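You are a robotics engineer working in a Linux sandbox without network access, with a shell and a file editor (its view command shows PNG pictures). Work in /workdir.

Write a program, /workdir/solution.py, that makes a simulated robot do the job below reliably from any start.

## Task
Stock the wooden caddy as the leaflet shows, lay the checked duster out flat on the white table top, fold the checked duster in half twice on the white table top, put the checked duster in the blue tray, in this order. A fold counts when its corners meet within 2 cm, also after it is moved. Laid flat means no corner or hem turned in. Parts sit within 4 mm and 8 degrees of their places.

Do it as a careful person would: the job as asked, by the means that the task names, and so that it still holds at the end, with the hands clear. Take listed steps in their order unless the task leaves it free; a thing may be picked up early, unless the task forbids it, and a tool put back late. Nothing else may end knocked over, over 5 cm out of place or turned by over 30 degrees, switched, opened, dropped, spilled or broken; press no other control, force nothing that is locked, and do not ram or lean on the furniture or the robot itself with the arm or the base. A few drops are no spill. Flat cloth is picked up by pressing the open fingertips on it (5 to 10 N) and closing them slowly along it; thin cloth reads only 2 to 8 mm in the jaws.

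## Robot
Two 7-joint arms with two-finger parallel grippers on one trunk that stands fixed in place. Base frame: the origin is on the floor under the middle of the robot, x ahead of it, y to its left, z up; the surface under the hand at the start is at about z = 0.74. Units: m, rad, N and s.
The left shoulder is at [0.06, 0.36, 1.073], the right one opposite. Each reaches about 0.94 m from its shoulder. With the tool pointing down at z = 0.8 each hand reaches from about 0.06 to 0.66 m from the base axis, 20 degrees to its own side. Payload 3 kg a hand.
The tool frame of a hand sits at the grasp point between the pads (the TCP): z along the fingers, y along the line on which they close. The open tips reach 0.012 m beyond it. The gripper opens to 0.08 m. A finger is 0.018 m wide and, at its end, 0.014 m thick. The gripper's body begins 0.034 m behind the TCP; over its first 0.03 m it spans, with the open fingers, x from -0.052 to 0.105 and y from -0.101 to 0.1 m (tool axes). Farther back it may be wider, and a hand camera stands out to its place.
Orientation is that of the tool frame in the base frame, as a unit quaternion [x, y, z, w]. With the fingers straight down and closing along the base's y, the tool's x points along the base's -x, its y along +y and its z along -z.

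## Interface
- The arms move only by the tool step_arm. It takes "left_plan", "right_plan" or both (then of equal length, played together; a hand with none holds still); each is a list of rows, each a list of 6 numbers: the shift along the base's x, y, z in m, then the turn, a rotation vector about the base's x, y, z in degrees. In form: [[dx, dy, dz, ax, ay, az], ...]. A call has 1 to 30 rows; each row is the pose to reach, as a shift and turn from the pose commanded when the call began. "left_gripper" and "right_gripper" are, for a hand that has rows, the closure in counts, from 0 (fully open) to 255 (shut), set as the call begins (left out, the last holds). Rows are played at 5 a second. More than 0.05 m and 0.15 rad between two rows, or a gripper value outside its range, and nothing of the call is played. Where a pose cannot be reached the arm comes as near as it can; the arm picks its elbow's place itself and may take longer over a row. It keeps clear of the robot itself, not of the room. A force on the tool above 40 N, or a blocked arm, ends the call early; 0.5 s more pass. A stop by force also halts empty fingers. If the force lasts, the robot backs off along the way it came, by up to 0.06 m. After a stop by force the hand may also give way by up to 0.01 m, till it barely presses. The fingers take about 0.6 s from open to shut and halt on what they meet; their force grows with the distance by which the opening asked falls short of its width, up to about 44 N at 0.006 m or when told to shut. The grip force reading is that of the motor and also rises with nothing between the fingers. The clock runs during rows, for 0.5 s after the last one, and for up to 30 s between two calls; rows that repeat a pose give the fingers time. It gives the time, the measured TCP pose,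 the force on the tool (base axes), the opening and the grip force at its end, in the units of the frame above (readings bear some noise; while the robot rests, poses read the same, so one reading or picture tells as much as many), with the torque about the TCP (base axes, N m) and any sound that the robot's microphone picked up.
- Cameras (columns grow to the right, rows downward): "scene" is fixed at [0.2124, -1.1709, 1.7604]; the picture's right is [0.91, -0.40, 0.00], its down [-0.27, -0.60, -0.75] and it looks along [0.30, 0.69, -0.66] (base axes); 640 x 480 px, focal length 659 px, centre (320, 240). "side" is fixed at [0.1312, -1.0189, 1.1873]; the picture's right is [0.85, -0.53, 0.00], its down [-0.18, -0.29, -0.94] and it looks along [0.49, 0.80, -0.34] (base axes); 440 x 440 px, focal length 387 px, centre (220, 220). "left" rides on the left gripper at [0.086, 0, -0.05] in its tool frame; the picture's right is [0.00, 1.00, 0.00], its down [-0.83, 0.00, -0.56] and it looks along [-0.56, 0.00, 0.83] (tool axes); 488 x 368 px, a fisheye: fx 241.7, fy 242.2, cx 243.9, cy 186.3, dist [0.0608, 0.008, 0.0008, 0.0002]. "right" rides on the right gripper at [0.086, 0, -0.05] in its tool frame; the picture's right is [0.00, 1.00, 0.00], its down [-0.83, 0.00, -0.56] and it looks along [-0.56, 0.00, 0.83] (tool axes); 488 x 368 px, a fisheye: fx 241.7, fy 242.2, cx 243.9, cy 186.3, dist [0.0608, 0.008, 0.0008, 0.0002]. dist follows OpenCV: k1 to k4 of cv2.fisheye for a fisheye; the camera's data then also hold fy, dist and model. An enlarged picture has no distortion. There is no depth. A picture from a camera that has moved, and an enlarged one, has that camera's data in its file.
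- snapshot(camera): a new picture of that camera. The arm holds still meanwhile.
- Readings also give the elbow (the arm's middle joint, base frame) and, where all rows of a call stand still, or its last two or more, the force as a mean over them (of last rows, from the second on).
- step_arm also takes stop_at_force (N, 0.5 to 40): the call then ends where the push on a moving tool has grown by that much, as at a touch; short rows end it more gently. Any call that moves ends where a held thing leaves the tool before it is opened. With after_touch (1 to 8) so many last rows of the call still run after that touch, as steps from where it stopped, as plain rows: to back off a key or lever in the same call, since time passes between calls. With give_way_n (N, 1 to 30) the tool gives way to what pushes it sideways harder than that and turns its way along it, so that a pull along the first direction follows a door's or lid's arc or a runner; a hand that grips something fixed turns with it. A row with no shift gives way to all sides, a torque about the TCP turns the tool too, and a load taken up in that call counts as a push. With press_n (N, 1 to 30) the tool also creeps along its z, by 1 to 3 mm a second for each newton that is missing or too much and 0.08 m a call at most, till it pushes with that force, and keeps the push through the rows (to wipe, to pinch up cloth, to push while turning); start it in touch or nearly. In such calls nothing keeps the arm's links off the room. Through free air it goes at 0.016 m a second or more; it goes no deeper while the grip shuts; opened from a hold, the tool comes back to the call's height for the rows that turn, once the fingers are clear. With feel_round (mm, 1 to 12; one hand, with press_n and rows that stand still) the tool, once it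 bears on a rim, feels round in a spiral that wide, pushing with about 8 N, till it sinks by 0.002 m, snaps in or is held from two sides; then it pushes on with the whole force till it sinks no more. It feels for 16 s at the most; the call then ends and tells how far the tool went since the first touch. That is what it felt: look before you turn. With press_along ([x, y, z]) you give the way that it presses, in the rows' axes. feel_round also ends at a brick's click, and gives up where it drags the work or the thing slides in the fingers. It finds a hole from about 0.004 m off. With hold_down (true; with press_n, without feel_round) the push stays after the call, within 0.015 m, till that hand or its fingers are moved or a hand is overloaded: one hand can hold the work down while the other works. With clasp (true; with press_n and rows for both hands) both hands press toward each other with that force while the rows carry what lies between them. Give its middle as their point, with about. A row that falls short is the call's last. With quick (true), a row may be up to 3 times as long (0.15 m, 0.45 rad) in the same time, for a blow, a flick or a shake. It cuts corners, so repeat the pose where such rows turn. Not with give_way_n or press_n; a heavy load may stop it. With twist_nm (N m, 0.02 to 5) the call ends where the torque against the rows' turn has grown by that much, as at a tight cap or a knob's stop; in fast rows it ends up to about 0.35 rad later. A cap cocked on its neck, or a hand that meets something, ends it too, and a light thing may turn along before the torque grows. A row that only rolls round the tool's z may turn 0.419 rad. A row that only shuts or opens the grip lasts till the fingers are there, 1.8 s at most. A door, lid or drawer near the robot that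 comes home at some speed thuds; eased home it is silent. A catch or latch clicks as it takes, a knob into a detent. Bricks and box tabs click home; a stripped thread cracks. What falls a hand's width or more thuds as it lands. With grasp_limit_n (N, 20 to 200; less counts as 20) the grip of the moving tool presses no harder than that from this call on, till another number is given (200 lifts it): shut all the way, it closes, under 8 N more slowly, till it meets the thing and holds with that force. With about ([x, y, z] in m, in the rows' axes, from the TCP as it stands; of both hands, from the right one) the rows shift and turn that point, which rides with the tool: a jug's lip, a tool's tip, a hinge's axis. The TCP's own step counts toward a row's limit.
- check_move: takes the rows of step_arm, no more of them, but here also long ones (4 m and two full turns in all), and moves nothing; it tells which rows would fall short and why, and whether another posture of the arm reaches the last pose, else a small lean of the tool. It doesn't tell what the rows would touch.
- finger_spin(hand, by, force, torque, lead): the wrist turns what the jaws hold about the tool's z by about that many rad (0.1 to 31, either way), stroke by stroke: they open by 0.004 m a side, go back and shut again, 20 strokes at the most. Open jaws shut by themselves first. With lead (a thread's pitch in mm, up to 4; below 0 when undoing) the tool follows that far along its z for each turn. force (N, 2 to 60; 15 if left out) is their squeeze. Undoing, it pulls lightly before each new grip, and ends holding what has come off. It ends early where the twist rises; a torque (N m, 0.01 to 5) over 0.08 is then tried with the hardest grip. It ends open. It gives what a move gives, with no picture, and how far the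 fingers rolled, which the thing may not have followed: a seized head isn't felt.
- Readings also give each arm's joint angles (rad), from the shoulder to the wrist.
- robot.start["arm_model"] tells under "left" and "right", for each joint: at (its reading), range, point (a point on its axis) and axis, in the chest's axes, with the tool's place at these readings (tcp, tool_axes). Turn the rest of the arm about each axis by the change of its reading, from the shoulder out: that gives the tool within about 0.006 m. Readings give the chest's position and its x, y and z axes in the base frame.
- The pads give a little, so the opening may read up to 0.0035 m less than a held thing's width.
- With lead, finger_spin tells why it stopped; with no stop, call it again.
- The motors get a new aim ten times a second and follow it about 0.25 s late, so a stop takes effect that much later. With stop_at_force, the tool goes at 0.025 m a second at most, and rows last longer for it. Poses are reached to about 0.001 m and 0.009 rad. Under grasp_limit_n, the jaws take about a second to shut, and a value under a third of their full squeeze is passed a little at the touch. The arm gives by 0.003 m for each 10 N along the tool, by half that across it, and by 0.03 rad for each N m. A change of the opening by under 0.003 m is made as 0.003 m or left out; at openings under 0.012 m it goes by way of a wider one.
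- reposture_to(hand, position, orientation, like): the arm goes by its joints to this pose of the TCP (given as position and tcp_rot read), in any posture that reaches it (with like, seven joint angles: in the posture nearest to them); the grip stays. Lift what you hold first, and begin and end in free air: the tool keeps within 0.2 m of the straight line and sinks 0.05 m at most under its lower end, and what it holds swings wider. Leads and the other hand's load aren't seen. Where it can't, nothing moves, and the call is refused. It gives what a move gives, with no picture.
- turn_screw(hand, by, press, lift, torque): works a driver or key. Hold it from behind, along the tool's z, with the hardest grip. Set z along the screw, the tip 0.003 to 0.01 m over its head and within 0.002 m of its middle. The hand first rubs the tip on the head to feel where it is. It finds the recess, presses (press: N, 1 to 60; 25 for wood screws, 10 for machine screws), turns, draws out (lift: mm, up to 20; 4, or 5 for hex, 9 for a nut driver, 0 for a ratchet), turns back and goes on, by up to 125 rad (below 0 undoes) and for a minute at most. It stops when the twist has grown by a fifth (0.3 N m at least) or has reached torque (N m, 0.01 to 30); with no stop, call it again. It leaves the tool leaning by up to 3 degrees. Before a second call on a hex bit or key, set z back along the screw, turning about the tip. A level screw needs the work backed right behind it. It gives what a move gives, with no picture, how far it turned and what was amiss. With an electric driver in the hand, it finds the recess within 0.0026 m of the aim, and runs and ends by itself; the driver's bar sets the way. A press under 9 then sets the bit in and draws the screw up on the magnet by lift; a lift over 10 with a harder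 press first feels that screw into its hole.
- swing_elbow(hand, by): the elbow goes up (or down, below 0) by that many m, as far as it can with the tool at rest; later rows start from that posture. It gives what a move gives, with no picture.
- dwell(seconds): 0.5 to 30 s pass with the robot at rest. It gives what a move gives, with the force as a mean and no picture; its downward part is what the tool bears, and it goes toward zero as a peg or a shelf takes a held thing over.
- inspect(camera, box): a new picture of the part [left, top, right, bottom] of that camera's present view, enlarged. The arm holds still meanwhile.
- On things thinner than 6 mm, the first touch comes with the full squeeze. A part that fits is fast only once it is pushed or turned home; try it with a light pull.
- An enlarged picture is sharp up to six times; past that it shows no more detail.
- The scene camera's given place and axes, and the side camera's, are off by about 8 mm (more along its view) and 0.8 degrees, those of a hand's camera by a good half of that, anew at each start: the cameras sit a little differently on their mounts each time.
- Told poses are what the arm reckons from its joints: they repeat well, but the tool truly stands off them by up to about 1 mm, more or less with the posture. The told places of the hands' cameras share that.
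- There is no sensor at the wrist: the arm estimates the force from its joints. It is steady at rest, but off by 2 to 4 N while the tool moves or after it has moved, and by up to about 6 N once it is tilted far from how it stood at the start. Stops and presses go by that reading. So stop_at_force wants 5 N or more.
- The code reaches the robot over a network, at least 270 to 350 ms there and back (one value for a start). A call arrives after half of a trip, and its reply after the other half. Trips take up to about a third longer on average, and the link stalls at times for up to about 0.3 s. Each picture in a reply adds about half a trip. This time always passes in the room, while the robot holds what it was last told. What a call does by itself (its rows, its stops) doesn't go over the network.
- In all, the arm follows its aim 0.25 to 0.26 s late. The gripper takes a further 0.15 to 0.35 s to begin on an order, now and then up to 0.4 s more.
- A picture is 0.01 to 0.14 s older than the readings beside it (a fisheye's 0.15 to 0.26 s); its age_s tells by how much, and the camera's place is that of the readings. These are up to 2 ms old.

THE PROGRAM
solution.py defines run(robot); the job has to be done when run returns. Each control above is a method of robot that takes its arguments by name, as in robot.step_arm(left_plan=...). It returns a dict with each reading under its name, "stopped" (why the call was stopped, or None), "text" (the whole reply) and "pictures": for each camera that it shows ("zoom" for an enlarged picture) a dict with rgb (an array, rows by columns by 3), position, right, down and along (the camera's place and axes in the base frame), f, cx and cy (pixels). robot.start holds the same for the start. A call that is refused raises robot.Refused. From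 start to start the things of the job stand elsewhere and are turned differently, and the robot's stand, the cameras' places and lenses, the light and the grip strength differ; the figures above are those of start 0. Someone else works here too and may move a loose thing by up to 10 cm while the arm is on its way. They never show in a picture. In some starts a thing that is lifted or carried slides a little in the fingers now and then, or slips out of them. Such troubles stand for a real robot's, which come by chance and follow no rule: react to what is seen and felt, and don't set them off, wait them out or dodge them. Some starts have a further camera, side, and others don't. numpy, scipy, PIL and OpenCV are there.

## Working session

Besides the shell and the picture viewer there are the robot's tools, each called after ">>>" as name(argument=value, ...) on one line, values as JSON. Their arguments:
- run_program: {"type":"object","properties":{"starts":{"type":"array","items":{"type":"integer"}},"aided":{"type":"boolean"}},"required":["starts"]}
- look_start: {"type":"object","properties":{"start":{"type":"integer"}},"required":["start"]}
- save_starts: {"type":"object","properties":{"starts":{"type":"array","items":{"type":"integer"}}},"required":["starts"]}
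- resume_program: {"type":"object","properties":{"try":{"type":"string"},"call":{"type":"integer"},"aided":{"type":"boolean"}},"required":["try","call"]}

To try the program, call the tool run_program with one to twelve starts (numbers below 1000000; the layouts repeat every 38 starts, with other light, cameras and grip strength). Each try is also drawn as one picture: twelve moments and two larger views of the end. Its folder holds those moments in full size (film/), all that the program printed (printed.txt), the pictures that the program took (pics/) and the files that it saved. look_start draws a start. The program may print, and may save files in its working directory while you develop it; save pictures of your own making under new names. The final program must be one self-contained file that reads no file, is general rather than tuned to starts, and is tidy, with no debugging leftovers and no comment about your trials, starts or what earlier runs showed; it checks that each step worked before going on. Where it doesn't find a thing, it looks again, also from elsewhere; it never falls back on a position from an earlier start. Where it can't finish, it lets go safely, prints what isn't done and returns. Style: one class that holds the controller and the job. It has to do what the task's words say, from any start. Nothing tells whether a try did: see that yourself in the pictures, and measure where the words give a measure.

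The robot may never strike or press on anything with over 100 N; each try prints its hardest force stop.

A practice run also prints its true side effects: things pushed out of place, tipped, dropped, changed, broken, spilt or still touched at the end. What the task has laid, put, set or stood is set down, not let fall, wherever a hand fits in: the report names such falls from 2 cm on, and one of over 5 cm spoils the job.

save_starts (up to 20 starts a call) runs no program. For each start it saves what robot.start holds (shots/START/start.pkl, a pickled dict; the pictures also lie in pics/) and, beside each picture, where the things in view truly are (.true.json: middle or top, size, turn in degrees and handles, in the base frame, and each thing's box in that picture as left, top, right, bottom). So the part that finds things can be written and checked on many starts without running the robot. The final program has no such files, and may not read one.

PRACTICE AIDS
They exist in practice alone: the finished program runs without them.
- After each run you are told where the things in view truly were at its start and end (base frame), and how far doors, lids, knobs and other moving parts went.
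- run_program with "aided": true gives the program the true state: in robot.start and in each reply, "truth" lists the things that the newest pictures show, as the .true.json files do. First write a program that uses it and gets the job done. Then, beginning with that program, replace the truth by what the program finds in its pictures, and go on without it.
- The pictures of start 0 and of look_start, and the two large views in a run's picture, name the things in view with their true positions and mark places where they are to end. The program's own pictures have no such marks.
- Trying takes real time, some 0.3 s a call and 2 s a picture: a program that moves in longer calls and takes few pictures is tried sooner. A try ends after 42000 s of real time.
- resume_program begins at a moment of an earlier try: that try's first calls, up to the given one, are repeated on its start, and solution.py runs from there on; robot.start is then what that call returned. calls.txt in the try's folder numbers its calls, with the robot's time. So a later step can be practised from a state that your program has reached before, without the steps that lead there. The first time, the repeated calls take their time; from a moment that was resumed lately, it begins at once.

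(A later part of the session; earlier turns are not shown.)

```bash
cd /workdir && cat src/a_head.py src/j_fold.py src/k_run.py
```

```text
"""Stock the caddy, lay the duster flat, fold it twice and put it in the tray.

Lengths are in metres and angles in radians, in the base frame unless said
otherwise. A pose is a 4 x 4 matrix; a place on the table is (x, y, yaw).
"""
import itertools
from collections import namedtuple
from contextlib import suppress

import cv2
import numpy as np
from scipy import ndimage
from scipy.optimize import least_squares
from scipy.spatial.transform import Rotation

STEPS = ("stocking the caddy", "laying the duster flat", "folding it twice", "putting it in the tray",
         "drawing the tray back")

HANDS = ("left", "right")
OTHER = {"left": "right", "right": "left"}
SIDE = {"left": 1.0, "right": -1.0}
FULL_OPEN = 0.08
CAMERA_SEAT = np.array([0.086, 0.0, -0.05])
STAND_HALF = np.array([0.165, 0.51])
COLUMN_RADIUS = 0.1
NO_LOAD = np.empty((0, 4))
ELBOW_SWING = np.array([-0.8, 0.0, 1.0, 0.0, 0.0, 0.0, 0.0])

TABLE_Z = 0.74
TABLE_HALF = np.array([0.352, 0.685])
TRAY_HALF = np.array([0.145, 0.1175])
TRAY_HEIGHT = 0.035
TRAY_FLOOR = 0.004
LEAFLET_HALF_WIDTH = 0.21
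LEAFLET_HEIGHT = 0.265
LEAFLET_SETBACK = 0.096
LEAFLET_DEPTH = 0.193

GLARE_GAIN = 0.69
HUES = {"red": 2, "amber": 32, "yellow": 49, "green": 141, "blue": 221}
BOARD_HALF = np.array([0.066, 0.126])
BOARD_Z = TABLE_Z + 0.018
PEG_RADIUS, PEG_Z, DISC_RADIUS = 0.005, TABLE_Z + 0.07, 0.026
HOLE_RADIUS, HOLE_Z, DOT_RADIUS, DOT_X = 0.0173, TABLE_Z + 0.006, 0.0063, -0.056
POST_RADIUS, POST_Z, POST_XY = 0.014, TABLE_Z + 0.08, (-0.031, -0.088)
CARRY_Z = POST_Z + 0.02
JAW_PLAY = 0.011
CADDY_LEEWAY = 0.04
SPINS = np.radians(np.arange(0, 360, 10))

DUSTER_HALF = np.array([0.207, 0.157])
FOLDED_HALF, QUARTER_HALF = DUSTER_HALF[::-1] / [1, 2], DUSTER_HALF[::-1] / 2
CHECK = 0.0356
HEM_STRIPE = 0.0055
HEAP_Z = TABLE_Z + 0.07
PINCH_Z = TABLE_Z + 0.014
THINNEST, DOUBLE, FOURFOLD = 0.0012, 0.00215, 0.0034
SLIDE_SPAN, TIP_SPAN, WIDE_SPAN = 0.02, 0.042, 0.07
RETRY_SPANS = (TIP_SPAN, WIDE_SPAN, 0.052, FULL_OPEN)
INSET = 0.031
NARROWEST = 0.16
LONGEST_HANG = 0.5
DRAG = 0.06
EDGE_GAP = 0.035
PRESS_REACH, FOLD_REACH = 0.36, 0.77
HOVER = 0.08
# Where a corner of the duster, or the crease that ends there, is patted: how far in along each of its sides.
CORNER_PATS, CREASE_PATS = np.linspace((0.025, 0.025), (0.004, 0.004), 3), np.linspace((0.008, 0.145), (0.008, 0.015), 6)
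OVERHANG = 0.0105
SIDESTEPS = 0.03 * np.array(sorted(range(-6, 7), key=abs))
HOOK_TILT, HOOK_INSET, HOOK_DEPTH = 0.25, 0.02, 0.016
# How far inside the table's edge and how high over it the open hand goes, as its outer finger lifts a hem.
HOOK_TRACK = ((0.012, 0.07), (0.014, 0.016), (0.028, 0.0065), (0.035, 0.0115), (0.035, 0.025))
# Where it ends as it shuts on the very hem, or on enough of the cloth to catch all its layers.
SHALLOW_BITE, DEEP_BITE = (0.004, 0.0215), (0.009, 0.018)

# A round part: its radius, the radius of its bore, its height, its outer rims as (radius, height),
# how high over its foot it is gripped, and the height at which it enters its seat.
Shape = namedtuple("Shape", "name radius bore height rims grip mouth")
SPOOL = Shape("spool", 0.022, 0.0058, 0.044, ((0.022, 0.0), (0.022, 0.044)), 0.033, PEG_Z)
POT = Shape("pot", 0.018, 0.0, 0.048, ((0.016, 0.002), (0.018, 0.039), (0.018, 0.048)), 0.041, BOARD_Z)
ROLL = Shape("tape roll", 0.027, 0.017, 0.019, ((0.027, 0.0), (0.027, 0.019)), 0.02, POST_Z)

# A part: where its foot is and which way its axis points. The leaflet's steps give that in the caddy's frame.
Part = namedtuple("Part", "colour shape spot axis", defaults=[(0.0, 0.0, 1.0)])
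STOCK = (Part("green", SPOOL, (0.036, -0.093, BOARD_Z)), Part("yellow", SPOOL, (0.036, -0.031, BOARD_Z)),
         Part("red", SPOOL, (0.036, 0.031, BOARD_Z)), Part("white", SPOOL, (0.036, 0.093, BOARD_Z)),
         Part("yellow", POT, (-0.028, -0.019, HOLE_Z)), Part("red", POT, (-0.028, 0.037, HOLE_Z)),
         Part("blue", POT, (-0.028, 0.093, HOLE_Z)),
         *(Part("amber", ROLL, (*POST_XY, BOARD_Z + below * ROLL.height)) for below in range(3)))

# A way to take cloth: how much it promises, the two spots to pinch, how far it will hang, and whether nearly open.
Hold = namedtuple("Hold", "merit spots hang opened")


    # ------------------------------------------------------------ folding

    @staticmethod
    def ridge_grip(left, right):
        """The hold and the grip of two hands that pinch up one ridge at two spots."""
        ahead = unit(leftward(right - left))
        return (np.array([*(left + right) / 2, bearing(ahead), PINCH_Z + 0.007]),
                {hand: np.array([0.0, SIDE[hand] * length(left - right) / 2, np.pi / 2]) for hand in HANDS})

    def see_edge(self, outline):
        """Correct the table's place by where the last view of the duster shows its near edge."""
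        widths = to_local(self.table, self.duster)[1] + np.arange(-0.3, 0.3, 0.005)
        points = at_height(grid([-TABLE_HALF[0]], widths), 0.0)
        points = points[length(to_base(self.table, points[:, :2])[:, None] - outline).min(1) > 0.015]
        pose, share = fit_edges(self.duster_view, np.stack([points, points + [0, 0.001, 0]], 1),
                                upright(at_height(self.table, TABLE_Z), self.table[2]), [0.01, 0, 0, 0, 0, 0.01], (9, 5, 3))
        print("  edge", to_local(self.table, pose[:2, 3])[0], bearing(pose[:2, 0]) - self.table[2], share)  # dev
        if share > 0.5:
            self.table = np.array([*pose[:2, 3], bearing(pose[:2, 0])])

    def see_sheet(self, half, facing=0.0, slack=0.015):
        """The duster's corners, anticlockwise from the far left one as one faces a yaw.

        It must be a neat sheet of these half sides, give or take slack.
        """
        for aside in (0.0, 0.4, -0.4):
            outline = self.see_duster(aside)
            self.see_edge(outline)
            corners = corners_of(outline, half)
            excess = length(corners - np.roll(corners, -1, 0)) - np.tile(2 * half, 2)
            print("  excess", excess * 1000)  # dev
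            if np.abs(excess - 0.003).max() < slack:
                return np.roll(corners, 2 * ((corners[0] - corners[1]) @ heading(facing) < 0), 0)
        raise RuntimeError("its corners are not where they belong")

    def plan_shove(self, start, goal, half):
        """Plan to press on a sheet and slide it from one place to another, on a bow that keeps it off other things.

        One hand turns the folded duster; a larger sheet takes both.
        """
        turn, (along, across) = wrap(goal[2] - start[2]), np.maximum(half - 0.05, 0.085)
        shares = np.linspace(0, 1, 2 + int(abs(turn) / 0.2))[:, None]
        bows = grid([0.0, -0.06, -0.12], [0.0, -0.06, 0.06, -0.12, 0.12, -0.2], [0.0])[:, None]
        ways = (start + shares * [*(goal - start)[:2], turn]
                + to_base([0, 0, self.table[2]], bows + [half[1], 0, 0]) * np.sqrt(shares - shares ** 2))
        room = self.free_room(to_base(ways[:, 1:, None], along_sides(rectangle(half))), 1).min((1, 2))
        pairs = [[(back * along, side * across, np.pi / 2) for side in (1, -1)] for back in (-1, -0.6, -0.3, 0) if abs(turn) < 0.4]
        pairs += [[(share * along, 0, 0), (-other * along, 0, 0)] for share, other in grid([1, 0.6], [1, 0.6])]
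        grips = [dict(zip(HANDS, np.array(pair[::way]))) for pair in pairs for way in (1, -1)]
        if half.max() < DUSTER_HALF[1]:
            grips = [{hand: np.array([0, 0, yaw])} for yaw in (0.0, 0.7, -0.7) for hand in HANDS]
        options = []
        for (rank, grip), (places, cost) in itertools.product(enumerate(grips), zip(ways, length(bows[:, 0]) - 8 * room.clip(None, 0.03))):
            tracks = tracks_of(grip, np.c_[places, np.full(len(places), PINCH_Z + 0.009)])
            stretch = max(length(track[:, :2] - self.arms[hand]["points"][0, :2]).max() for hand, track in tracks.items())
            if len(grip) == 1 or (tracks["left"] - tracks["right"])[:, 1].mean() > 0:
                options.append((0.1 * rank + cost + 4 * max(stretch - 0.79, 0), tracks))
        plans = (self.plan_pinches(tracks, FULL_OPEN, pressed=range(len(shares)))
                 for _, tracks in sorted(options, key=lambda option: option[0]))
        return next(filter(None, plans), None)

    def pat_down(self, half, pats, top):
        """Pat a sheet flat to the height top with the shut fingers. pats gives the spots at each corner that needs it."""
        corners = self.see_sheet(half, self.table[2], 0.02)
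        for k, insets in pats.items():
            spots = corners[k] + insets @ unit(corners[[k ^ 1, 3 - k]] - corners[k])
            tracks = [np.array([[*spot, self.table[2] + turn, top + 0.032] for spot in spots]) for turn in np.arange(4) * np.pi / 4]
            with suppress(RuntimeError):
                plan = self.cheapest(self.plan_pinches({hand: track}, 0.0, pressed=()) for hand in HANDS for track in tracks)
                (hand, way), = plan.items()
                self.come_down(plan, 0.0)
                self.move({hand: [shifted(pose, down * (top - tip_height(pose, 0.014))) for pose in way["path"][1:-1] for down in (0.5, 1, 1, 0.2)]},
                          0.005, exact=False, stop_at_force=8)
                print("  pat", k, self.readings["stopped"])  # dev
                self.withdraw(plan)
                self.set_jaws(plan, FULL_OPEN)

    def hook_places(self, corners):
        """The places on the table's edge at which the two hands take the near side of a sheet."""
        return self.on_table([-TABLE_HALF[0]], to_local(self.table, corners[1:3])[:, 1] + [-HOOK_INSET, HOOK_INSET], [0.0])

    def plan_hook(self, corners, tracks, bite, draw=0.0, rise=0.0):
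        """Plan to hook up the near side of a sheet, higher by rise if it is thick, draw it out and follow tracks."""
        choices, shutting = {hand: [] for hand in HANDS}, np.linspace(HOOK_TRACK[-1], bite, 5)[1:]
        for hand, place in zip(HANDS, self.hook_places(corners)):
            for yaw, lean in grid([-np.pi / 2, np.pi / 2], np.arange(-3, 4) * 0.2):
                slant = HOOK_TILT * heading(place[2]) + lean * heading(place[2] + yaw)
                hook = [tool_pose(at_height(to_base(place, [depth, 0.0]), TABLE_Z + rise + up), place[2] + yaw, slant)
                        for depth, up in (*HOOK_TRACK, *shutting, shutting[-1] - [draw, 0])]
                carry = [self.reaching(hand, row[[0, 1, 3]], row[2] + yaw, lean) for row in tracks[hand]]
                choices[hand].append((2 * abs(lean) + 4 * lean ** 2, hook + carry))
        return self.plan(choices, FULL_OPEN, 0.0, swings=(0.0, -0.5, 0.5, -1.0, 1.0, -1.4, 1.4))

    def plan_fold(self, corners, stagger=(0.0, 0.0)):
        """Plan to hook up a sheet's near hem at the table's edge, carry it over and lay it on the far one, off by stagger.

        First the hands draw the sheet taut and, if its far hem is hard to reach, a way off the table.
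        """
        along, aside = (to_local(self.table, corners[::3]) - to_local(self.table, corners[1:3])).mean(0)
        excess = length(corners[::3] - [self.arms[hand]["points"][0, :2] for hand in HANDS]).max() - FOLD_REACH
        draws = np.r_[max(excess, 0.02) + np.array([0.0, 0.04, 0.08, 1.0]), 0.02, 0.01, 0.0]
        for draw in dict.fromkeys(np.minimum(draws, 0.35 * along)):
            tracks = {}
            for hand, place, far in zip(HANDS, self.hook_places(corners), corners[::3]):
                way = np.array([to_local(place, far)[0] - HOOK_DEPTH, aside]) + stagger
                tracks[hand] = np.array([[*to_base(place, share * way + [more - draw, 0.0]), place[2], PINCH_Z + up] for share, more, up in (
                    (0, 0.04, 0.035), (0.5, 0.0, 0.5 * way[0] + 0.003), (0.75, 0.0, 0.25 * way[0] + 0.02),
                    (1, -0.02, 0.04), (1, 0.0, 0.01), (1, 0.035, 0.011), (1, 0.035, HOVER))])
            plan = self.plan_hook(corners, tracks, SHALLOW_BITE, draw)
            if plan:
                self.draw = draw  # dev
                return plan
        return None

    def fold_spot(self, half):
        """A place for a sheet of these half sides, its near hem just over the table's edge, at which the hands can fold it."""
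        middle, spots = max(to_local(self.table, self.work_spot(clear=0.36))[1], -0.15), {}
        for place in self.on_table([half[0] - OVERHANG - TABLE_HALF[0]], middle + SIDESTEPS, [0.0]):
            corners = to_base(place, rectangle(half))
            plan = self.free_room(along_sides(corners), 1).min() > 0.02 and self.plan_fold(corners)
            if plan:
                spots[self.cost_of(plan)] = place
                if min(spots) < 1.6:
                    break
        if not spots:
            raise RuntimeError("there is no place at which the hands can fold it")
        return spots[min(spots)]

    def line_up(self, half, goal, turn=0.0):
        """Slide the duster, a sheet of these half sides, till its near hem lies just over the table's edge. Gives its corners.

        turn tells about how far it has to be turned for that.
        """
        facing = goal[2] - turn
        for attempt in range(9):
            corners = self.see_sheet(half, facing)
            misses = to_local(goal, corners[1:3])[:, 0] + half[0]
            print("  overhangs", (OVERHANG - misses) * 1000)  # dev
            if np.abs(misses).max() < 0.002 + 0.0003 * attempt and length(corners.mean(0) - goal[:2]) < 0.015:
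                return corners
            facing = bearing(leftward(corners[2] - corners[1]))
            start = to_base([*corners[1:3].mean(0), facing], [half[0], 0.0, facing])
            way = np.r_[(goal - start)[:2], wrap(goal[2] - start[2])]
            plans = (self.plan_shove(start, start + share * way, half) for share in (1.0, 0.5, 0.25))
            facing += self.slide(self.cheapest(itertools.islice(filter(None, plans), 1)), FULL_OPEN)
            self.duster = goal[:2]
        raise RuntimeError("it would not lie along the table's edge")

    def drift(self, corners, drawn):
        """The pose by which a sheet's far end has strayed, as the hands see it, from where a level shift would take it."""
        place = np.array([*corners[::3].mean(0), self.table[2]])
        spots = at_height(grid(np.arange(-0.09, 0.035, 0.006), np.arange(-0.19, 0.19, 0.006)), TABLE_Z + 0.004)
        before = np.clip(redness(sample(self.duster_view, to_base(place, spots))), 0, 0.6)
        layers = [(view, np.where(self.on_fittings(view), np.float32("nan"), np.clip(redness(view["image"]), 0, 0.6)))
                  for view in map(self.look, HANDS)]

        def likeness(places, _):
            now = [sample(view, to_base(places[:, None], spots), layer) for view, layer in layers]
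            return np.nansum((np.array(now) - 0.2) * (before - np.nanmean(before)), 0)

        place[:2] += drawn
        offsets = np.linspace(-0.04, 0.04, 11)
        found, marks = best_place(likeness, place + grid(offsets, offsets, np.linspace(-0.15, 0.15, 7)), 0.008, 0.0005, 0.16)
        print("  drift", to_local(place, found) * 1000, round(found[2] - place[2], 3), marks.mean() / np.nanvar(before))  # dev
        return upright(at_height(found, 0.0), found[2]) @ np.linalg.inv(upright(at_height(place, 0.0), place[2]))

    def aim_fold(self, corners, plan):
        """At the top of a fold, correct the rest of its plan by where the sheet's far end now lies.

        A side that has come closer than it was drawn has that much more cloth in the jaws, so its hand stops short.
        """
        drawn, ahead = np.diff(plan["left"]["path"], axis=0)[8, :2, 3], heading(self.table[2])
        drift, fars = self.drift(corners, drawn), at_height(corners[::3] + drawn, 0.0)
        extras = (self.hook_places(corners)[:, :2] - corners[1:3] + (fars - transform(drift, fars))[:, :2]) @ ahead
        print("  drift extras", extras * 1000 - 7.5)  # dev
        for way, extra in zip(plan.values(), np.clip(extras - 0.011, 0.0, 0.03)):
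            way["path"] = list(drift @ way["path"])
            way["path"][11:15] = shifted(way["path"][11], -extra), *(shifted(pose, 0.0, -extra * ahead) for pose in way["path"][12:15])

    def take_hem(self, half, goal, planner, thickness):
        """Line a sheet up at a goal, lift its near hem with the outer fingers and shut the jaws on at least that thickness.

        planner gives the plan for the sheet's corners. Returns both.
        """
        for farther in (0.0, 0.002, 0.004):
            corners = self.line_up(half, to_base(goal, [-farther, 0.0, goal[2]]), 0.7)
            plan = self.cheapest([planner(corners)])
            self.take_up(plan)
            self.note_fold("start", plan)  # dev
            self.follow(plan, 0, 2, 0.015, opening=FULL_OPEN)
            self.follow(plan, 2, 5, 0.004)
            for k, opening in enumerate(np.linspace(FULL_OPEN, 0.0, 5)[1:], 5):
                self.follow(plan, k, k + 1, 0.003, opening=opening, grasp_limit_n=200)
            self.nudge(dict.fromkeys(plan, (*0.008 * heading(goal[2]), 0.012)), 0.005, settle=1)
            self.note_fold("shut", plan)  # dev
            if min(map(self.opening, HANDS)) > thickness and (thickness < FOURFOLD or self.lifts_all(corners, plan)):
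                return corners, plan
            print("Trouble hook missed")  # dev
            self.follow(plan, 8, 9, 0.005)
            self.set_jaws(plan, 0.03)
            self.nudge(dict.fromkeys(plan, -0.035 * heading(self.table[2])), exact=False)
            self.withdraw(plan)
        raise RuntimeError("its hem could not be taken")

    def lifts_all(self, corners, plan):
        """Raise a hem a little, as planned, and see that no layer stays on the table. If one does, it is lowered again."""
        self.follow(plan, 10, 12, 0.012)
        patch = grid(np.arange(0.002, 0.024, 0.003), np.arange(-0.021, 0.022, 0.003))
        spots = at_height(to_base(self.hook_places(corners)[:, None], patch), TABLE_Z + 0.002)
        red = np.array([reddish(sample(self.look(hand), spots)) for hand in HANDS])
        print("X left", np.nanmean(red, 2).round(2).tolist(), np.isfinite(red).mean(2).round(2).tolist())  # dev
        if np.nansum(red - 0.25, (0, 2)).max() <= 0:
            return True
        self.follow(plan, 10, 11, 0.008)
        return False

    def leave_hem(self, plan):
        """Open the jaws and draw the lower fingers out from under a hem, as the end of a plan has it."""
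        self.note_fold("over", plan)  # dev
        self.set_jaws(plan, 0.03)
        self.follow(plan, -2, -1, 0.01, exact=False)
        self.withdraw(plan)

    def fold(self, half, thickness, stagger):
        """Fold the duster, a sheet of these half sides and at least this thickness, across its length."""
        goal = self.fold_spot(half)
        corners, plan = self.take_hem(half, goal, lambda seen: self.plan_fold(seen, stagger), thickness)
        self.folded = True
        self.follow(plan, 9, 10, 0.01)
        self.note_fold("drawn", plan)  # dev
        self.follow(plan, 10, 12, 0.012)
        self.aim_fold(corners, plan)
        self.note_fold("apex", plan)  # dev
        self.follow(plan, 11, -2, 0.012, exact=False)
        self.duster = np.mean([self.aim[hand][:2, 3] for hand in HANDS], 0) - 0.4 * half[0] * heading(goal[2])
        self.leave_hem(plan)

    def check_folds(self, facing, slack):
        """The corners of the twice folded duster, whose four own corners lie at the far left as one faces a yaw.

        Where those meet, its outline is no larger than a quarter and the stripes run on unbroken right up to that.
        """
        corners = self.see_sheet(QUARTER_HALF, facing, 0.0085 + slack)
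        place = [*corners[0], bearing(corners[3] - corners[0])]
        weave = abs(stripes_along(self.duster_view, *to_base(place, grid([0.012, 0.012 + CHECK], [-0.036]))))
        print("  weave", weave, weave)  # dev
        if weave < 0.84 - 30 * slack:
            raise RuntimeError("its corners do not meet")
        return corners

    # ------------------------------------------------------------ the tray

    def plan_drag(self, goal):
        """Plan to take the tray by one of its walls and draw it to a place."""
        start, self.tray = self.tray, None
        rows = np.array([[*place, TABLE_Z + TRAY_HEIGHT - 0.008]
                         for place in (start, (*goal[:2], start[2] + wrap(2 * (goal[2] - start[2])) / 2))])
        plans = [self.plan_pinches(tracks_of({hand: np.array([*heading(way) * (TRAY_HALF - 0.002), way + np.pi / 2])},
                                             rows), 0.04, pressed=())
                 for hand in HANDS for way in np.arange(0, 4, 1 + within(start, TRAY_HALF, self.duster)) * np.pi / 2]
        self.tray = start
        return self.cheapest(plans)

    def see_tray(self):
        """Find the tray anew, from close by or, failing that, over the whole table."""
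        view = self.look_at(self.tray, 0.36, slant=0.15)
        if not (view is not None and self.find_tray([view]) or self.find_tray(self.survey())):
            raise RuntimeError("the tray was not found")

    def drag_tray(self, goal):
        """Draw the tray over the table to a place, and see that it stands there."""
        for _ in range(4):
            if length(self.tray[:2] - goal[:2]) < 0.015 and abs(wrap(2 * (self.tray[2] - goal[2]))) < 0.2:
                return
            plan = self.plan_drag(goal)
            if self.take_hold(plan, 0.04):
                self.follow(plan, 2, 3, 0.02)
                self.tray = goal
            self.let_go(plan, 0.04)
            self.see_tray()
        raise RuntimeError("the tray would not go to its place")

    def plan_stow(self, corners, tray):
        """Plan to hook up the folded duster by its hems, carry it hanging and trail it out in a tray."""
        places, yaw = self.hook_places(corners), self.table[2]
        start, end = places.mean(0), [*tray[:2], yaw + wrap(2 * (tray[2] - yaw)) / 2]
        rows = [[*to_base(place, [ahead, 0.0, place[2]]), PINCH_Z + up] for place, ahead, up in (
            (start, 0.03, 0.04), (start, 0.058, 0.06), (start, 0.09, 0.12), (start, 0.11, 0.19), (end, 0.11, 0.19),
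            (end, 0.11, 0.155), (end, 0.005, 0.048), (end, -0.045, 0.015), (end, -0.08, 0.016), (end, -0.08, HOVER))]
        grip = {hand: np.r_[to_local(start, place), 0.0] for hand, place in zip(HANDS, places)}
        now, self.tray = self.tray, tray
        plan = self.plan_hook(corners, tracks_of(grip, np.array(rows)), DEEP_BITE, rise=0.003)
        self.tray = now
        return plan

    def stow_spots(self):
        """Places side by side for the folded duster and the tray, at which the hands can put the one in the other."""
        middle = to_local(self.table, self.work_spot(0.12, 0.28))[1]
        for along in middle + SIDESTEPS:
            place = self.on_table([QUARTER_HALF[0] - OVERHANG - 0.003 - TABLE_HALF[0]], [along], [0.0])[0]
            corners = to_base(place, rectangle(QUARTER_HALF))
            for tray in self.on_table([TRAY_HALF[0] + 0.01 - TABLE_HALF[0]], [along - 0.25], [0.0, -0.15]):
                if min(side_gap(thing, along_sides(corners)).min() for thing in self.caddy_obstacles(None)) > 0.02 and self.plan_stow(corners, tray):
                    return place, tray
        raise RuntimeError("the hands cannot reach into the tray")

    def stow(self):
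        """Turn the folded duster's hems to the table's edge, draw the tray up beside it and put it in."""
        goal, tray = self.stow_spots()
        self.line_up(QUARTER_HALF, goal, np.pi)
        self.drag_tray(tray)
        print("READY")  # dev
        _, plan = self.take_hem(QUARTER_HALF, goal, lambda seen: self.plan_stow(seen, self.tray), FOURFOLD)
        self.follow(plan, 12, 14, 0.012)
        self.note_fold("hang", plan)  # dev
        self.follow(plan, 14, 15, 0.02, settle=5)
        self.check_hold(plan)
        self.follow(plan, 15, -2, 0.012)
        self.duster = self.tray[:2]
        self.leave_hem(plan)

    # ------------------------------------------------------------ the job

    def stock_caddy(self):
        """Seat all the parts, in the leaflet's order."""
        self.get_bearings()
        for step in STOCK:
            try:
                self.stock_part(step)
            except RuntimeError as trouble:
                raise RuntimeError(f"the {step.colour} {step.shape.name}: {trouble}") from trouble
        self.steps_done = 1

    def put_duster_away(self):
        """Lay the duster flat, fold it twice and stow it, the tray being drawn aside. After a mishap all is done anew."""
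        for slack in 0.001 * np.arange(6):
            self.drag_tray(self.on_table([-0.15], [-0.54], [0.0])[0])
            self.lay_flat(anew=slack > 0.0015)
            self.steps_done = 2
            print("STAGE flat")  # dev
            try:
                self.pat_down(DUSTER_HALF, dict.fromkeys(range(4), CORNER_PATS), TABLE_Z + 0.0025)
                self.fold(DUSTER_HALF, THINNEST, (0.0, -0.004))
                self.pat_down(FOLDED_HALF[::-1], {1: CREASE_PATS, 0: CORNER_PATS, 2: CREASE_PATS, 3: CORNER_PATS}, TABLE_Z + 0.004)
                self.fold(FOLDED_HALF, DOUBLE, (-0.002, 0.0))
                self.pat_down(QUARTER_HALF, {0: CORNER_PATS}, TABLE_Z + 0.005)
                self.check_folds(self.table[2], slack)
                self.stow()
                self.pat_down(QUARTER_HALF, {2: CORNER_PATS}, TABLE_Z + TRAY_FLOOR + 0.005)
                corners = self.check_folds(self.table[2] + np.pi, slack + 0.001)
                if not within(self.tray, TRAY_HALF + 0.005, corners).all():
                    raise RuntimeError("it does not lie in the tray")
                print("STAGE stowed", spread(TC(self)) if self.truth else 0)  # dev
                self.steps_done = 4
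                return
            except RuntimeError as trouble:
                print(f"Trouble with the duster: {trouble}")
                self.steps_done = 1
                self.put_down()
        raise RuntimeError("it would not stay folded")

    def tidy_duster(self):
        """Put the duster away in the tray, and draw that back to where it stood."""
        self.duster, self.heap = self.duster if self.heap else self.work_spot(), []
        self.see_tray()
        home = self.tray
        self.home = home  # dev
        try:
            self.put_duster_away()
        finally:
            self.drag_tray(home)
        print("STAGE home", spread(TC(self)) if self.truth else 0)  # dev

    def work(self):
        """Do the job, or tell what is not done and let go safely. The hands end clear of the work."""
        try:
            self.stock_caddy()
            self.tidy_duster()
        except (RuntimeError, InterruptedError) as trouble:
            print(f"Not done: {', '.join(STEPS[self.steps_done:])} ({trouble})")
            self.put_down()
        for hand in HANDS:
            with suppress(RuntimeError, InterruptedError):
                self.park(hand)
```

```bash
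cd /workdir && cat src/h_cloth.py src/i_flat.py
```

```text
    # ------------------------------------------------------------ handling cloth

    def free_room(self, points, overhang=0.0):
        """How far points lie from the things on the table and from its edge, which they may pass by overhang."""
        raster = level_grid(self.table, 0.85, 0.005, TABLE_Z)[..., :2]
        things = [block(self.tray, TRAY_HALF, TABLE_Z), *self.obstacles()]
        room = np.min([(TABLE_HALF + overhang - np.abs(to_local(self.table, raster))).min(-1),
                       *(side_gap(thing, raster) for thing in things)], 0)
        cells = np.moveaxis((points - raster[0, 0]) / 0.005, -1, 0)[::-1]
        return ndimage.map_coordinates(room, cells, order=1, cval=-1)

    def work_spot(self, left=0.0, clear=0.42):
        """The middle of the room for the duster: before the robot or to the left of that, but clear of the caddy."""
        along = min(to_local(self.table, [0.55, left])[1], to_local(self.table, self.caddy)[1] - clear)
        return to_base(self.table, [-0.18, along])

    def reaching(self, hand, position, yaw, lean):
        """A tool pose that leans toward yaw by lean, tilted outward or inward as far as the arm needs."""
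        shoulder = self.arms[hand]["points"][0]
        for tilt in np.arange(0.0, 0.9, 0.06) * np.sign(length(position[:2] - shoulder[:2]) - 0.45):
            pose = tool_pose(position, yaw, lean * heading(yaw) + tilt * unit(position[:2] - shoulder[:2]))
            hub, fingers = transform(pose, [0, 0, -0.207]) - shoulder, pose[:3, 2]
            if 0.23 < length(hub - 0.088 * unit(hub - fingers * (hub @ fingers))) < 0.695:
                break
        return pose

    def plan_pinches(self, tracks, opening, leaning=np.inf, pressed=(0,)):
        """Plan for hands to come down on the first place of their tracks, follow them and rise from the last.

        A track's rows are x, y, yaw and z; the jaws close across the yaw. A hand may lean in the first rows.
        In the pressed rows its fingertips are level, and its arm is stretched far enough to press gently.
        """
        choices = {}
        for hand, track in tracks.items():
            if pressed and length(track[0, :2] - self.arms[hand]["points"][0, :2]) < PRESS_REACH:
                return None
            choices[hand] = []
            for flip, lean in grid([0.0, np.pi], [0.0, 0.2, -0.2, 0.4, -0.4, 0.6]):
                path = [self.reaching(hand, row[[0, 1, 3]], row[2] + flip, lean * (k < leaning)) for k, row in enumerate(track)]
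                path = [shifted(pose, 0.035 * abs(pose[2, 1])) for pose in path]
                for k in pressed:
                    path[k] = tool_pose(track[k, [0, 1, 3]], track[k, 2] + flip, lean * heading(track[k, 2] + flip))
                choices[hand].append((2 * abs(lean) + 20 * abs(path[0][2, 1]),
                                      [shifted(path[0], HOVER), *path, shifted(path[-1], HOVER)]))
        return self.plan(choices, opening, 0.005)

    def follow(self, plan, first, last, step, **options):
        """Take the hands through a stretch of their planned paths."""
        return self.move({hand: way["path"][first:last] for hand, way in plan.items()}, step, **options)

    def nudge(self, shifts, step=0.01, **options):
        """Shift hands, each by its own level vector and, if a third number is given, upward."""
        return self.move({hand: [shifted(self.aim[hand], sum(shift[2:]), shift)] for hand, shift in shifts.items()},
                         step, **options)

    def bear_down(self, hands):
        """Feel gently for the cloth and press the fingertips on it. Returns whether all hands found it.

        Fingers chatter where they press hard on thin cloth, and jam on the bare table, so they keep just off that.
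        """
        shifts = {}
        for hand in hands:
            self.nudge({hand: (0, 0, -0.012)}, 0.0015, stop_at_force=5)
            thickness = tip_height(self.pose(hand), self.opening(hand) / 2) - TABLE_Z
            shifts[hand] = (0, 0, 0.0008 if thickness < 0.0007 else -min(0.0008 + 0.35 * thickness, 0.003))
        self.nudge(shifts, settle=2, stop_at_force=40)
        if max(shifts.values())[2] > 0: print("Trouble bare")  # dev
        return all(up < 0 for _, _, up in shifts.values())

    def ease_off(self, hands):
        """Take the push off the fingertips."""
        self.nudge(dict.fromkeys(hands, (0, 0, 0.009)), 0.02, settle=2)
        self.aim.update({hand: self.pose(hand) for hand in hands})

    def slide(self, plan, opening):
        """Press the fingertips on the duster and slide it slowly as planned, or as far as it goes easily. Gives its turn."""
        self.come_down(plan, opening)
        if self.bear_down(plan):
            self.move({hand: [shifted(pose, self.aim[hand][2, 3] - pose[2, 3]) for pose in way["path"][2:-1]]
                       for hand, way in plan.items()}, 0.005, stop_at_force=25)
            if self.readings["stopped"]: print("Trouble slide stopped")  # dev
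        self.ease_off(plan)
        self.withdraw(plan)
        return next(turn_between(way["path"][1], self.aim[hand])[2] for hand, way in plan.items())

    def come_down(self, plan, opening):
        """Bring the open fingers down to the first place of a plan."""
        self.take_up(plan)
        self.move({hand: [way["path"][0], *(shifted(way["path"][1], up) for up in (0.014, 0.005, 0.0))]
                   for hand, way in plan.items()}, 0.025, opening=opening)

    def take_hold(self, plan, opening):
        """Come down round a rigid thing as planned and shut the jaws on it. Tells whether they got there."""
        self.take_up(plan)
        self.move({hand: [way["path"][0], shifted(way["path"][1], 0.03)] for hand, way in plan.items()}, opening=opening)
        if self.follow(plan, 1, 2, 0.005, stop_at_force=8):
            return False
        self.set_jaws(plan, 0.0, grasp_limit_n=200)
        return True

    def pinch(self, plan, opening):
        """Pinch up cloth where a plan comes down. A hand that misses it tries once more, with its jaws wider."""
        self.come_down(plan, opening)
        self.gather(plan)
        for hand in plan:
            if self.opening(hand) < THINNEST:
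                print("Trouble repinch")  # dev
                self.set_jaws([hand], WIDE_SPAN)
                self.gather([hand])
        self.check_hold(plan)

    def gather(self, hands):
        """Press the open fingertips on the cloth just under them and shut them along it."""
        self.bear_down(hands)
        if self.set_jaws(hands, 0.0, grasp_limit_n=200, stop_at_force=30):
            self.set_jaws(hands, 0.0)
        self.ease_off(hands)

    def check_hold(self, hands):
        """Make sure that hands have cloth in their jaws."""
        if min(map(self.opening, hands)) < THINNEST:
            raise RuntimeError("it is not in the fingers")

    def withdraw(self, hands):
        """Raise hands off the cloth, and a little apart if they are two."""
        middle = np.mean([self.aim[hand][:2, 3] for hand in hands], 0)
        self.move({hand: [shifted(self.aim[hand], 0.7 * HOVER),
                          shifted(self.aim[hand], HOVER, 0.025 * unit(self.aim[hand][:2, 3] - middle))] for hand in hands}, 0.025, exact=False)

    def let_go(self, hands, opening):
        """Open the jaws and rise."""
        self.set_jaws(hands, opening)
        self.move({hand: [shifted(self.aim[hand], HOVER)] for hand in hands}, 0.025, exact=False)

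    def put_down(self):
        """After a mishap, bring what the hands still hold well over the table, lower it and let go."""
        hands = [hand for hand in HANDS if self.opening(hand) < 0.02 or self.aim[hand][2, 3] < CARRY_Z or len(self.load[hand])]
        if any(THINNEST < self.opening(hand) < 0.02 or len(self.load[hand]) for hand in hands):
            for up, aside in ((0.0, 0.0), (0.06, 0.0), (0.0, 0.1), (0.0, -0.1)):
                spots = np.array([self.aim[hand][:3, 3] for hand in hands])
                inward = max(0.2 - TABLE_HALF[0] - to_local(self.table, spots)[:, 0].max(), 0)
                with suppress(RuntimeError):
                    self.nudge(dict.fromkeys(hands, (0, 0, max(PINCH_Z + 0.01 - spots[:, 2].min(), 0))), exact=False)
                    self.nudge(dict.fromkeys(hands, to_base([0, 0, self.table[2]], [inward, aside, up])), 0.025)
                    break
            spots = np.array([self.aim[hand][:3, 3] for hand in hands])
            low = PINCH_Z + 0.03 if self.free_room(spots[:, :2], 0.2).min() > 0.1 else CARRY_Z
            with suppress(RuntimeError):
                self.nudge(dict.fromkeys(hands, (0, 0, min(low - spots[:, 2].min(), 0))), 0.025)
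        for hand in hands:
            with suppress(RuntimeError):
                self.let_go([hand], TIP_SPAN)

    def lay_track(self, hold, end, hang, kind, heights):
        """Rows of x, y, yaw and z along which cloth is lifted at hold and drawn out flat to end.

        Either its tail is set on the table, or all of it is lowered before the table and drawn "in" over the edge.
        heights tell how far it rises straight up, how high it is drawn along and how high that ends.
        """
        rise, low, last = heights
        if kind == "in":
            edge = to_local(self.table, end)[0] + TABLE_HALF[0]
            slope = [(edge + 0.05, hang + 0.015), (edge + 0.05, low + 0.02), (edge, low), (0.05, low)]
        else:
            landed = (hang - 0.065, hang - 0.035) if kind == "out" else (0.6 * hang + 0.7 * DRAG, 0.7 * hang)
            slope = [(hang + DRAG, hang + 0.015), landed, (0.13, 0.11), (0.06, 0.05)]
        aloft = hold + (to_base(end, [-slope[0][0], 0.0, end[2]]) - hold) * [[0.0] * 3, [0.25, 0.25, 0.6], [0.6, 0.6, 1.0]]
        return np.array([*([*place, PINCH_Z + up + 0.015] for place, up in zip(aloft, (rise, (rise + 2 * hang) / 3, hang))),
                         *([*to_base(end, [-back, 0.0, end[2]]), PINCH_Z + up] for back, up in (*slope, (0.005, low), (0.0, last)))])

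    def lay_ends(self, grip, hang, width, kind, goal):
        """The places to which a grip may draw cloth, and how ill each suits for room, reach and its goal.

        It is drawn "in" over the table's edge, "out" till its leading hem has passed the edge, or just "on" the table.
        """
        depth, spares, yaws = {"in": (hang + EDGE_GAP, np.arange(-0.03, 0.14, 0.01), [0]),
                               "out": (-0.015, np.zeros(1), [180]),
                               "on": (0.04, np.arange(0.0, 0.5, 0.02), range(-180, 180, 10))}[kind]
        ends = self.on_table(depth + spares - TABLE_HALF[0], np.arange(-0.6, 0.6, 0.02), np.radians(yaws))
        cloth = grid(np.linspace(-hang - DRAG - 0.1 * (kind == "out"), 0.03, 8), np.linspace(-0.5, 0.5, 7) * width)
        room = self.free_room(to_base(ends[:, None], cloth), kind != "on").reshape(-1, 8, 7)
        costs = 2 * np.exp(-room[:, 1:].min((1, 2)) / 0.025) + 3 * length(to_base(ends, [-0.45 * hang, 0.0]) - goal)
        spares = to_local(self.table, ends)[:, 0] + TABLE_HALF[0] - depth
        costs += np.exp(-room.min((1, 2)) / 0.03) * (kind != "in") + np.maximum(5 * spares, -15 * spares) * (kind != "on")
        for (hand, pinch), (back, least, most) in itertools.product(grip.items(), (
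                (0.0, 0.25, 0.815), (hang - INSET, 0.42, 0.9), (hang + DRAG, 0.25, 0.9))):
            arm = to_base(ends, pinch[:2] - [back, 0]) - self.arms[hand]["points"][0, :2]
            costs += 30 * ((length(arm) - 0.7).clip(0) ** 2 + (least - length(arm)).clip(0) + (length(arm) > most))
            if len(grip) == 2:
                askew = wrap(ends[:, 2] + bearing(pinch[:2]) - bearing(arm))
                costs += 100 * (0.12 + 0.2 * back - SIDE[hand] * 2 * length(pinch[:2]) * askew).clip(0) ** 2
        return ends, costs

    def plan_lay(self, grips, hang, width, opening, heights, goal=None):
        """Plan to lift cloth and draw it out flat where there is most room. Gives the cost, the plan and its end.

        grips are the (hold, grip, kinds) to choose from: the hold (x, y, yaw, z) faces the way the cloth is to be
        drawn, the grip gives each hand's pinch (x, y, yaw) in its frame, and kinds tells what each kind of lay costs.
        """
        options = []
        for hold, grip, kinds in grips:
            start = self.plan_pinches(tracks_of(grip, hold[None]), opening)
            for kind in kinds if start else ():
                ends, costs = self.lay_ends(grip, hang, width, kind, self.work_spot() if goal is None else goal)
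                facing = bearing(grip["left"][:2]) - np.pi / 2 if len(grip) == 2 else -hold[2]
                turns = wrap(ends[:, 2] + facing) - wrap(hold[2] + facing)
                costs += kinds[kind] + 0.15 * np.abs(turns) + self.cost_of(start)
                for _ in range(6 if kind == "on" else 3):
                    best = costs.argmin()
                    end = np.r_[ends[best, :2], hold[2] + turns[best]]
                    tracks = tracks_of(grip, np.vstack([hold, self.lay_track(hold[:3], end, hang, kind, heights)]))
                    options += [(costs[best], end, tracks, np.inf, kind), (costs[best] + 2, end, tracks, 3, kind)]
                    costs[length(ends[:, :2] - ends[best, :2]) + 0.15 * np.abs(turns - turns[best]) < 0.055] = np.inf
        for cost, end, tracks, leaning, kind in sorted(options, key=lambda option: option[0])[:20]:
            plan = cost < 25 and self.plan_pinches(tracks, opening, leaning)
            if plan:
                print("  lay", round(cost, 2), *tracks, end, kind, leaning, round(self.cost_of(plan), 1))  # dev
                return cost, plan, end
        raise RuntimeError("the hands cannot lay it out")

    # ------------------------------------------------------------ laying the duster flat

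    def trail(self, tips, span):
        """Lift the duster by one tip (or, at need, its middle), so that it untwists, and trail it out on the table."""
        places = [(to_base(tip[:3], [-0.04, 0.0, tip[2]]), 0.7 * rank) for rank, tip in enumerate(tips[:3])]
        grips = [(np.array([*place, PINCH_Z + 0.01]), {hand: np.zeros(3)}, {"on": cost})
                 for place, cost in (*places, ([*self.duster, np.pi / 2], 8.0)) for hand in HANDS]
        _, plan, end = self.plan_lay(grips, LONGEST_HANG, 0.14, span, (LONGEST_HANG, 0.05, 0.02))
        print("  act tr")  # dev
        self.pinch(plan, span)
        self.follow(plan, 2, 6, 0.03, settle=6)
        self.follow(plan, 6, -1, 0.025)
        self.duster = to_base(end, [-0.2, 0.0])
        self.let_go(plan, TIP_SPAN)

    def plan_spread(self, hold, span):
        """Plan to lay the duster out from a hold. A whole hem is let go beyond the edge, where it cannot turn in."""
        grips = []
        for way, back in itertools.product((1, -1), (False, True)):
            place, grip = self.ridge_grip(*hold.spots[::way])
            if back:
                place[2], grip = wrap(place[2] + np.pi), {hand: -pinch for hand, pinch in grip.items()}
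            grips.append((place, grip, {"out": 0.0, "in": 5.0, "on": 7.0} if hold.opened else {"in": 0.0, "on": 2.0}))
        width = max(length(hold.spots[0] - hold.spots[1]) + 2 * INSET, 2 * DUSTER_HALF[1])
        return self.plan_lay(grips, hold.hang, width, span, (0.08, 0.04, 0.012))

    def pull_taut(self, plan, station, end):
        """Draw the hands apart till the cloth between them is taut, and widen the rest of their plan to match."""
        across = unit(self.aim["left"][:2, 3] - self.aim["right"][:2, 3])
        shifts = {}
        for hand in HANDS:
            arm = self.aim[hand][:2, 3] - self.arms[hand]["points"][0, :2]
            shifts[hand] = 0.06 * SIDE[hand] * across
            shifts[hand] *= length(arm + shifts[hand]) < max(0.72, length(arm) + 0.005)
        if self.nudge(shifts, 0.005, stop_at_force=5):
            self.nudge({hand: -0.006 * SIDE[hand] * across for hand in HANDS})
        self.check_hold(HANDS)
        print("  taut %.3f" % length(self.aim["left"][:2, 3] - self.aim["right"][:2, 3]))  # dev
        balls, choices = self.gripper_balls(TIP_SPAN), []
        for shift in to_base([0.0, 0.0, end[2]], grid([0.0, 0.03], np.arange(-0.08, 0.09, 0.02))):
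            paths = {hand: [shifted(pose, 0.0, (self.aim[hand] - way["path"][station])[:2, 3] + shift)
                            for pose in way["path"]] for hand, way in plan.items()}
            centres = np.array([transform(pose, balls[:, :3]) for path in paths.values() for pose in path[station:]])
            able = all(self.can_follow(hand, path[station + 1:-1]) for hand, path in paths.items())
            room = min((gap(self.obstacles(), centres) - balls[:, 3]).min(), 0.01)
            choices.append((room + 0.015 * able - 0.01 * length(shift), paths))
        for hand, path in max(choices, key=lambda choice: choice[0])[1].items():
            plan[hand]["path"] = path

    def spread(self, hold, plan, end, span):
        """Lift the duster with both hands as planned, pull it taut between them and draw it out on the table."""
        print("  act %s%.1f" % ("W" if hold.opened else "H", hold.merit), end)  # dev
        self.pinch(plan, span)
        self.follow(plan, 2, 6, 0.03, settle=2)
        self.pull_taut(plan, 5, end)
        self.note_hang()  # dev
        self.follow(plan, 6, -3, 0.025)
        self.follow(plan, -3, -1, 0.01)
        self.duster = to_base(end, [-hold.hang / 2, 0.0])
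        self.let_go(plan, TIP_SPAN)

    def plan_slide(self, outline):
        """If the duster hangs open over the table's edge, a plan to press on its far corners and slide it in."""
        depths, widths = (to_local(self.table, outline) + [TABLE_HALF[0], 0.0]).T
        across = widths[depths > 0.6 * depths.max()]
        if depths.min() > 0.006 or depths.max() < 0.13 or np.ptp(across) < 0.29:
            return None
        for back in (0.06, 0.04, 0.1, 0.14):
            tracks, full = {}, 2 * DUSTER_HALF[int(np.ptp(across) > 0.36)]
            for hand, side in SIDE.items():
                along = (across.min() + across.max()) / 2 + side * max(np.ptp(across) / 2 - 0.05, 0.115)
                depth = depths[np.abs(widths - along) < 0.01].max()
                shift = np.clip(full + EDGE_GAP - depth, 0.02, 0.13)
                rows = np.array([[0.0, 0.0, 0.0], [shift, 0.003 * side, 0.0]]) + [depth - back - TABLE_HALF[0], along, self.table[2]]
                tracks[hand] = np.c_[to_base(self.table, rows), [PINCH_Z + 0.008] * 2]
            inset = min(length(outline - track[0, :2]).min() for track in tracks.values())
            plan = inset > 0.025 and self.plan_pinches(tracks, SLIDE_SPAN, pressed=(0, 1))
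            if plan and self.free_room(outline + shift * heading(self.table[2]), 1).min() > 0.005:
                return plan
        return None

    def open_up(self, outline, marks, held, stuck, misses, chance):
        """Lift the duster and lay it down more open. What hung free the last time is better than the spots held.

        If that left it stuck, it is best taken crosswise now. After misses the jaws open wider, a little aside.
        chance tells how much of the choice is left to the dice.
        """
        def doubt(spots):
            alike = (unit(spots[0] - spots[-1]) @ unit(held[0] - held[-1])) ** 2 if held and stuck else 0.0
            return sum(length(spots - spot).min() < 0.07 for spot in held) ** 2 + 6 * alike + chance * self.dice.random()

        best, most, span = None, 0.3, RETRY_SPANS[misses % len(RETRY_SPANS)]
        aside = self.dice.uniform(-0.006, 0.006, (2, 2)) * min(misses, 2)
        holds = [hold._replace(merit=hold.merit - 0.16 * (doubt(hold.spots) - chance / 2), spots=hold.spots + aside)
                 for hold in holds_of(self.duster_view, outline, marks, self.table) if not self.folded]
        print("  holds", *["%.2f%s" % (hold.merit, "W" * int(hold.opened)) for hold in holds])  # dev
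        for hold in sorted(holds, key=lambda hold: -hold.merit):
            if hold.merit > most + 0.1:
                with suppress(RuntimeError):
                    cost, *how = self.plan_spread(hold, span)
                    if hold.merit - 0.08 * cost > most:
                        best, most = (hold, *how), hold.merit - 0.08 * cost
        if best is not None:
            self.spread(*best, span)
        else:
            tips = sorted(tips_of(outline), key=lambda tip: tip[3] + doubt(tip[None, :2]) - 10 * length(tip[:2] - self.duster))
            self.trail(tips, FULL_OPEN if self.folded else span)
        self.folded = False

    def lay_flat(self, anew):
        """Open the duster up till it lies flat; if anew, it is laid out at least once."""
        held, misses, slides, share = [], 0, 0, 0.0
        for attempt in range(40):
            outline = self.see_duster()
            marks, inward = hem_marks(self.duster_view, outline), slides < 3 and self.plan_slide(outline)
            slides = slides + 1 if inward else 0
            if attempt >= anew and not inward and lies_flat(outline, marks, 0.0005 * max(attempt - 8, 0)):
                print("  flat True")  # dev
                return
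            try:
                if inward:
                    print("  act sl")  # dev
                    self.slide(inward, SLIDE_SPAN)
                    held = [spot + np.diff(inward["left"]["path"], axis=0)[1, :2, 3] for spot in held]
                else:
                    stuck, share = 0.7 < share_open(outline) < share + 0.03, share_open(outline)
                    self.open_up(outline, marks, held, stuck, misses, 2 * misses + min(0.04 * attempt ** 2, 8))
                    held, misses = [pose[:2, 3] for pose in self.aim.values() if pose[2, 3] < CARRY_Z + HOVER], 0
            except RuntimeError as trouble:
                print(f"Trouble in laying the duster out: {trouble}")
                self.put_down()
                misses += 1
        raise RuntimeError("it would not lie flat")
```

```bash
cd /workdir && ls runs/118_start277 | head -30; sed -n 108,150p runs/118_start277/log.txt | cut -c1-330
```

```text
calls.txt
film
film.png
log.txt
pics
printed.txt
solution.py
state.pkl
stocked.pkl
#93 167.8/174 repo  l n0 p[0.8377, 0.3046, 0.8725] f[0.7, -0.4, 0.7] w0.0426 dq 0.03 
#94 167.8/175 snap left  
  held [-1.0442 -0.2537] 0.36 [ 0.9915 -0.8111 -1.2731] [-0.632   3.0921] 0.58
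#95 170.0/176 step  l n4 p[0.8376, 0.3043, 0.8466] f[-1.6, -0.6, -0.1] w0.0426  
#96 173.3/180 step  l n12 p[0.8377, 0.3046, 0.7909] f[-1.0, -1.5, -0.3] w0.0426  stop_at_force 
  left [-0.291   0.6171  0.202 ] 0.0
#97 174.6/181 step  l n1 p[0.8377, 0.3046, 0.791] f[-1.0, -1.6, 0.1] w0.0546  
#98 176.0/182 step  l n3 p[0.8377, 0.3046, 0.8796] f[-0.5, 0.8, 0.4] w0.0546  
#99 176.0/182 snap left  
  sits [-0.5023 -0.1976] 0.6875 1.0
  plan left yellow plan_seating 45.836623610465864 0.036
#100 180.5/185 repo  l n0 p[0.9466, 0.3821, 0.8807] f[0.8, -3.2, 1.9] w0.0546 dq 0.04 
#101 180.5/186 snap left  
#102 183.0/188 step  l n3 p[0.9459, 0.3833, 0.813] f[2.7, -2.8, 0.0] w0.0466  
#103 185.3/189 step  l n7 p[0.9464, 0.3831, 0.7831] f[1.7, -2.8, 2.3] w0.0466  stop_at_force 
#104 186.7/190 step  l n1 p[0.9464, 0.3832, 0.7831] f[1.9, -2.7, 2.4] w0.0347  
#105 188.5/192 step  l n5 p[0.9458, 0.3837, 0.8805] f[2.3, -3.8, 0.8] w0.0347  
#106 191.7/195 repo  l n0 p[0.745, 0.2132, 0.881] f[2.8, -2.6, 0.5] w0.0347 dq 0.14 
#107 191.7/196 snap left  
  held [-0.7948 -0.3173] 0.3 [ 4.2809 -0.1281 -3.0258] [ 5.742  -1.9768] 0.7
Trouble REFUSED reposture_to was refused: it found no way there; nothing moved left [-0.572  0.814  0.887  1.887  1.16   0.106  1.067]
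#108 195.3/199 step  l n4 p[0.6793, 0.2566, 0.9012] f[2.9, -2.8, -0.4] w0.0347 r n4 p[0.3318, -0.5473, 1.0599] f[0.2, -1.2, 0.9] w0.08  
Trouble REFUSED reposture_to was refused: it found no way there; nothing moved left [-0.572  0.814  0.887  1.887  1.16   0.106  1.067]
#109 198.2/202 step  l n4 p[0.6119, 0.3003, 0.9209] f[3.3, -2.9, -0.5] w0.0347 r n4 p[0.3323, -0.5464, 1.0799] f[1.1, 0.3, -0.1] w0.08  
Trouble REFUSED reposture_to was refused: it found no way there; nothing moved left [-0.302  0.663  0.551  1.854  1.466  0.304  0.945]
#110 201.1/205 step  l n4 p[0.5457, 0.3457, 0.9409] f[1.7, -2.1, 0.7] w0.0347 r n4 p[0.3323, -0.5463, 1.0998] f[0.1, 0.4, 0.1] w0.08  
Trouble REFUSED reposture_to was refused: it found no way there; nothing moved left [-0.635  0.868  0.961  1.912  1.004  0.049  1.166]
#111 204.6/208 step  l n4 p[0.4783, 0.3895, 0.9616] f[2.4, -2.2, 0.1] w0.0347 r n4 p[0.3322, -0.5461, 1.12] f[0.8, 0.4, 0.7] w0.08  
Trouble with the yellow pot: the arms have no free way
#112 204.6/209 snap scene  
  TRUTH [([0.483, 0.387, 0.941], 0)]
#113 206.6/211 repo  r n0 p[0.3323, -0.5468, 1.0397] f[-0.2, -0.1, 1.2] w0.08 dq 0.02 
Trouble REFUSED reposture_to was refused: it found no way there; nothing moved left [-0.561  0.283  0.642  2.528 -0.932  0.191 -2.081]
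#114 208.9/213 step  l n4 p[0.4543, 0.4056, 0.9684] f[2.8, -4.1, 0.9] w0.0347 r n4 p[0.3323, -0.5462, 1.053] f[-0.8, -0.1, -0.1] w0.08  
#115 210.1/214 repo  r n0 p[0.3324, -0.5464, 1.0395] f[-0.2, -0.6, 2.4] w0.08 dq 0.03 
#116 211.6/215 step  l n4 p[0.4544, 0.4055, 0.9683] f[1.8, -4.0, 0.5] w0.0347 r n4 p[0.332, -0.5462, 1.0467] f[-0.8, 0.2, 0.6] w0.08  
#117 212.8/216 step  l n1 p[0.4543, 0.4056, 0.9683] f[2.0, -3.7, 1.2] w0.0467  
  MOVED yellow terminal pot [0.459, 0.403, 0.053] [0.462, 0.405, 0.024] -56.0 -56.0 tilt 0
#118 214.3/217 step  l n1 p[0.4543, 0.4055, 0.9683] f[1.9, -4.0, 1.2] w0.0798  
#119 215.5/218 repo  r n0 p[0.3323, -0.5464, 1.0402] f[-0.2, 0.3, 1.2] w0.08 dq 0.03 
#120 218.9/220 repo  l n0 p[0.4276, 0.4503, 0.827] f[-0.7, -0.1, -0.1] w0.0798 dq 0.04 
#121 222.1/222 repo  l n0 p[0.4646, 0.4033, 0.9704] f[-0.5, 0.9, 0.4] w0.0798 dq 0.00 
#122 222.1/223 snap left  
```

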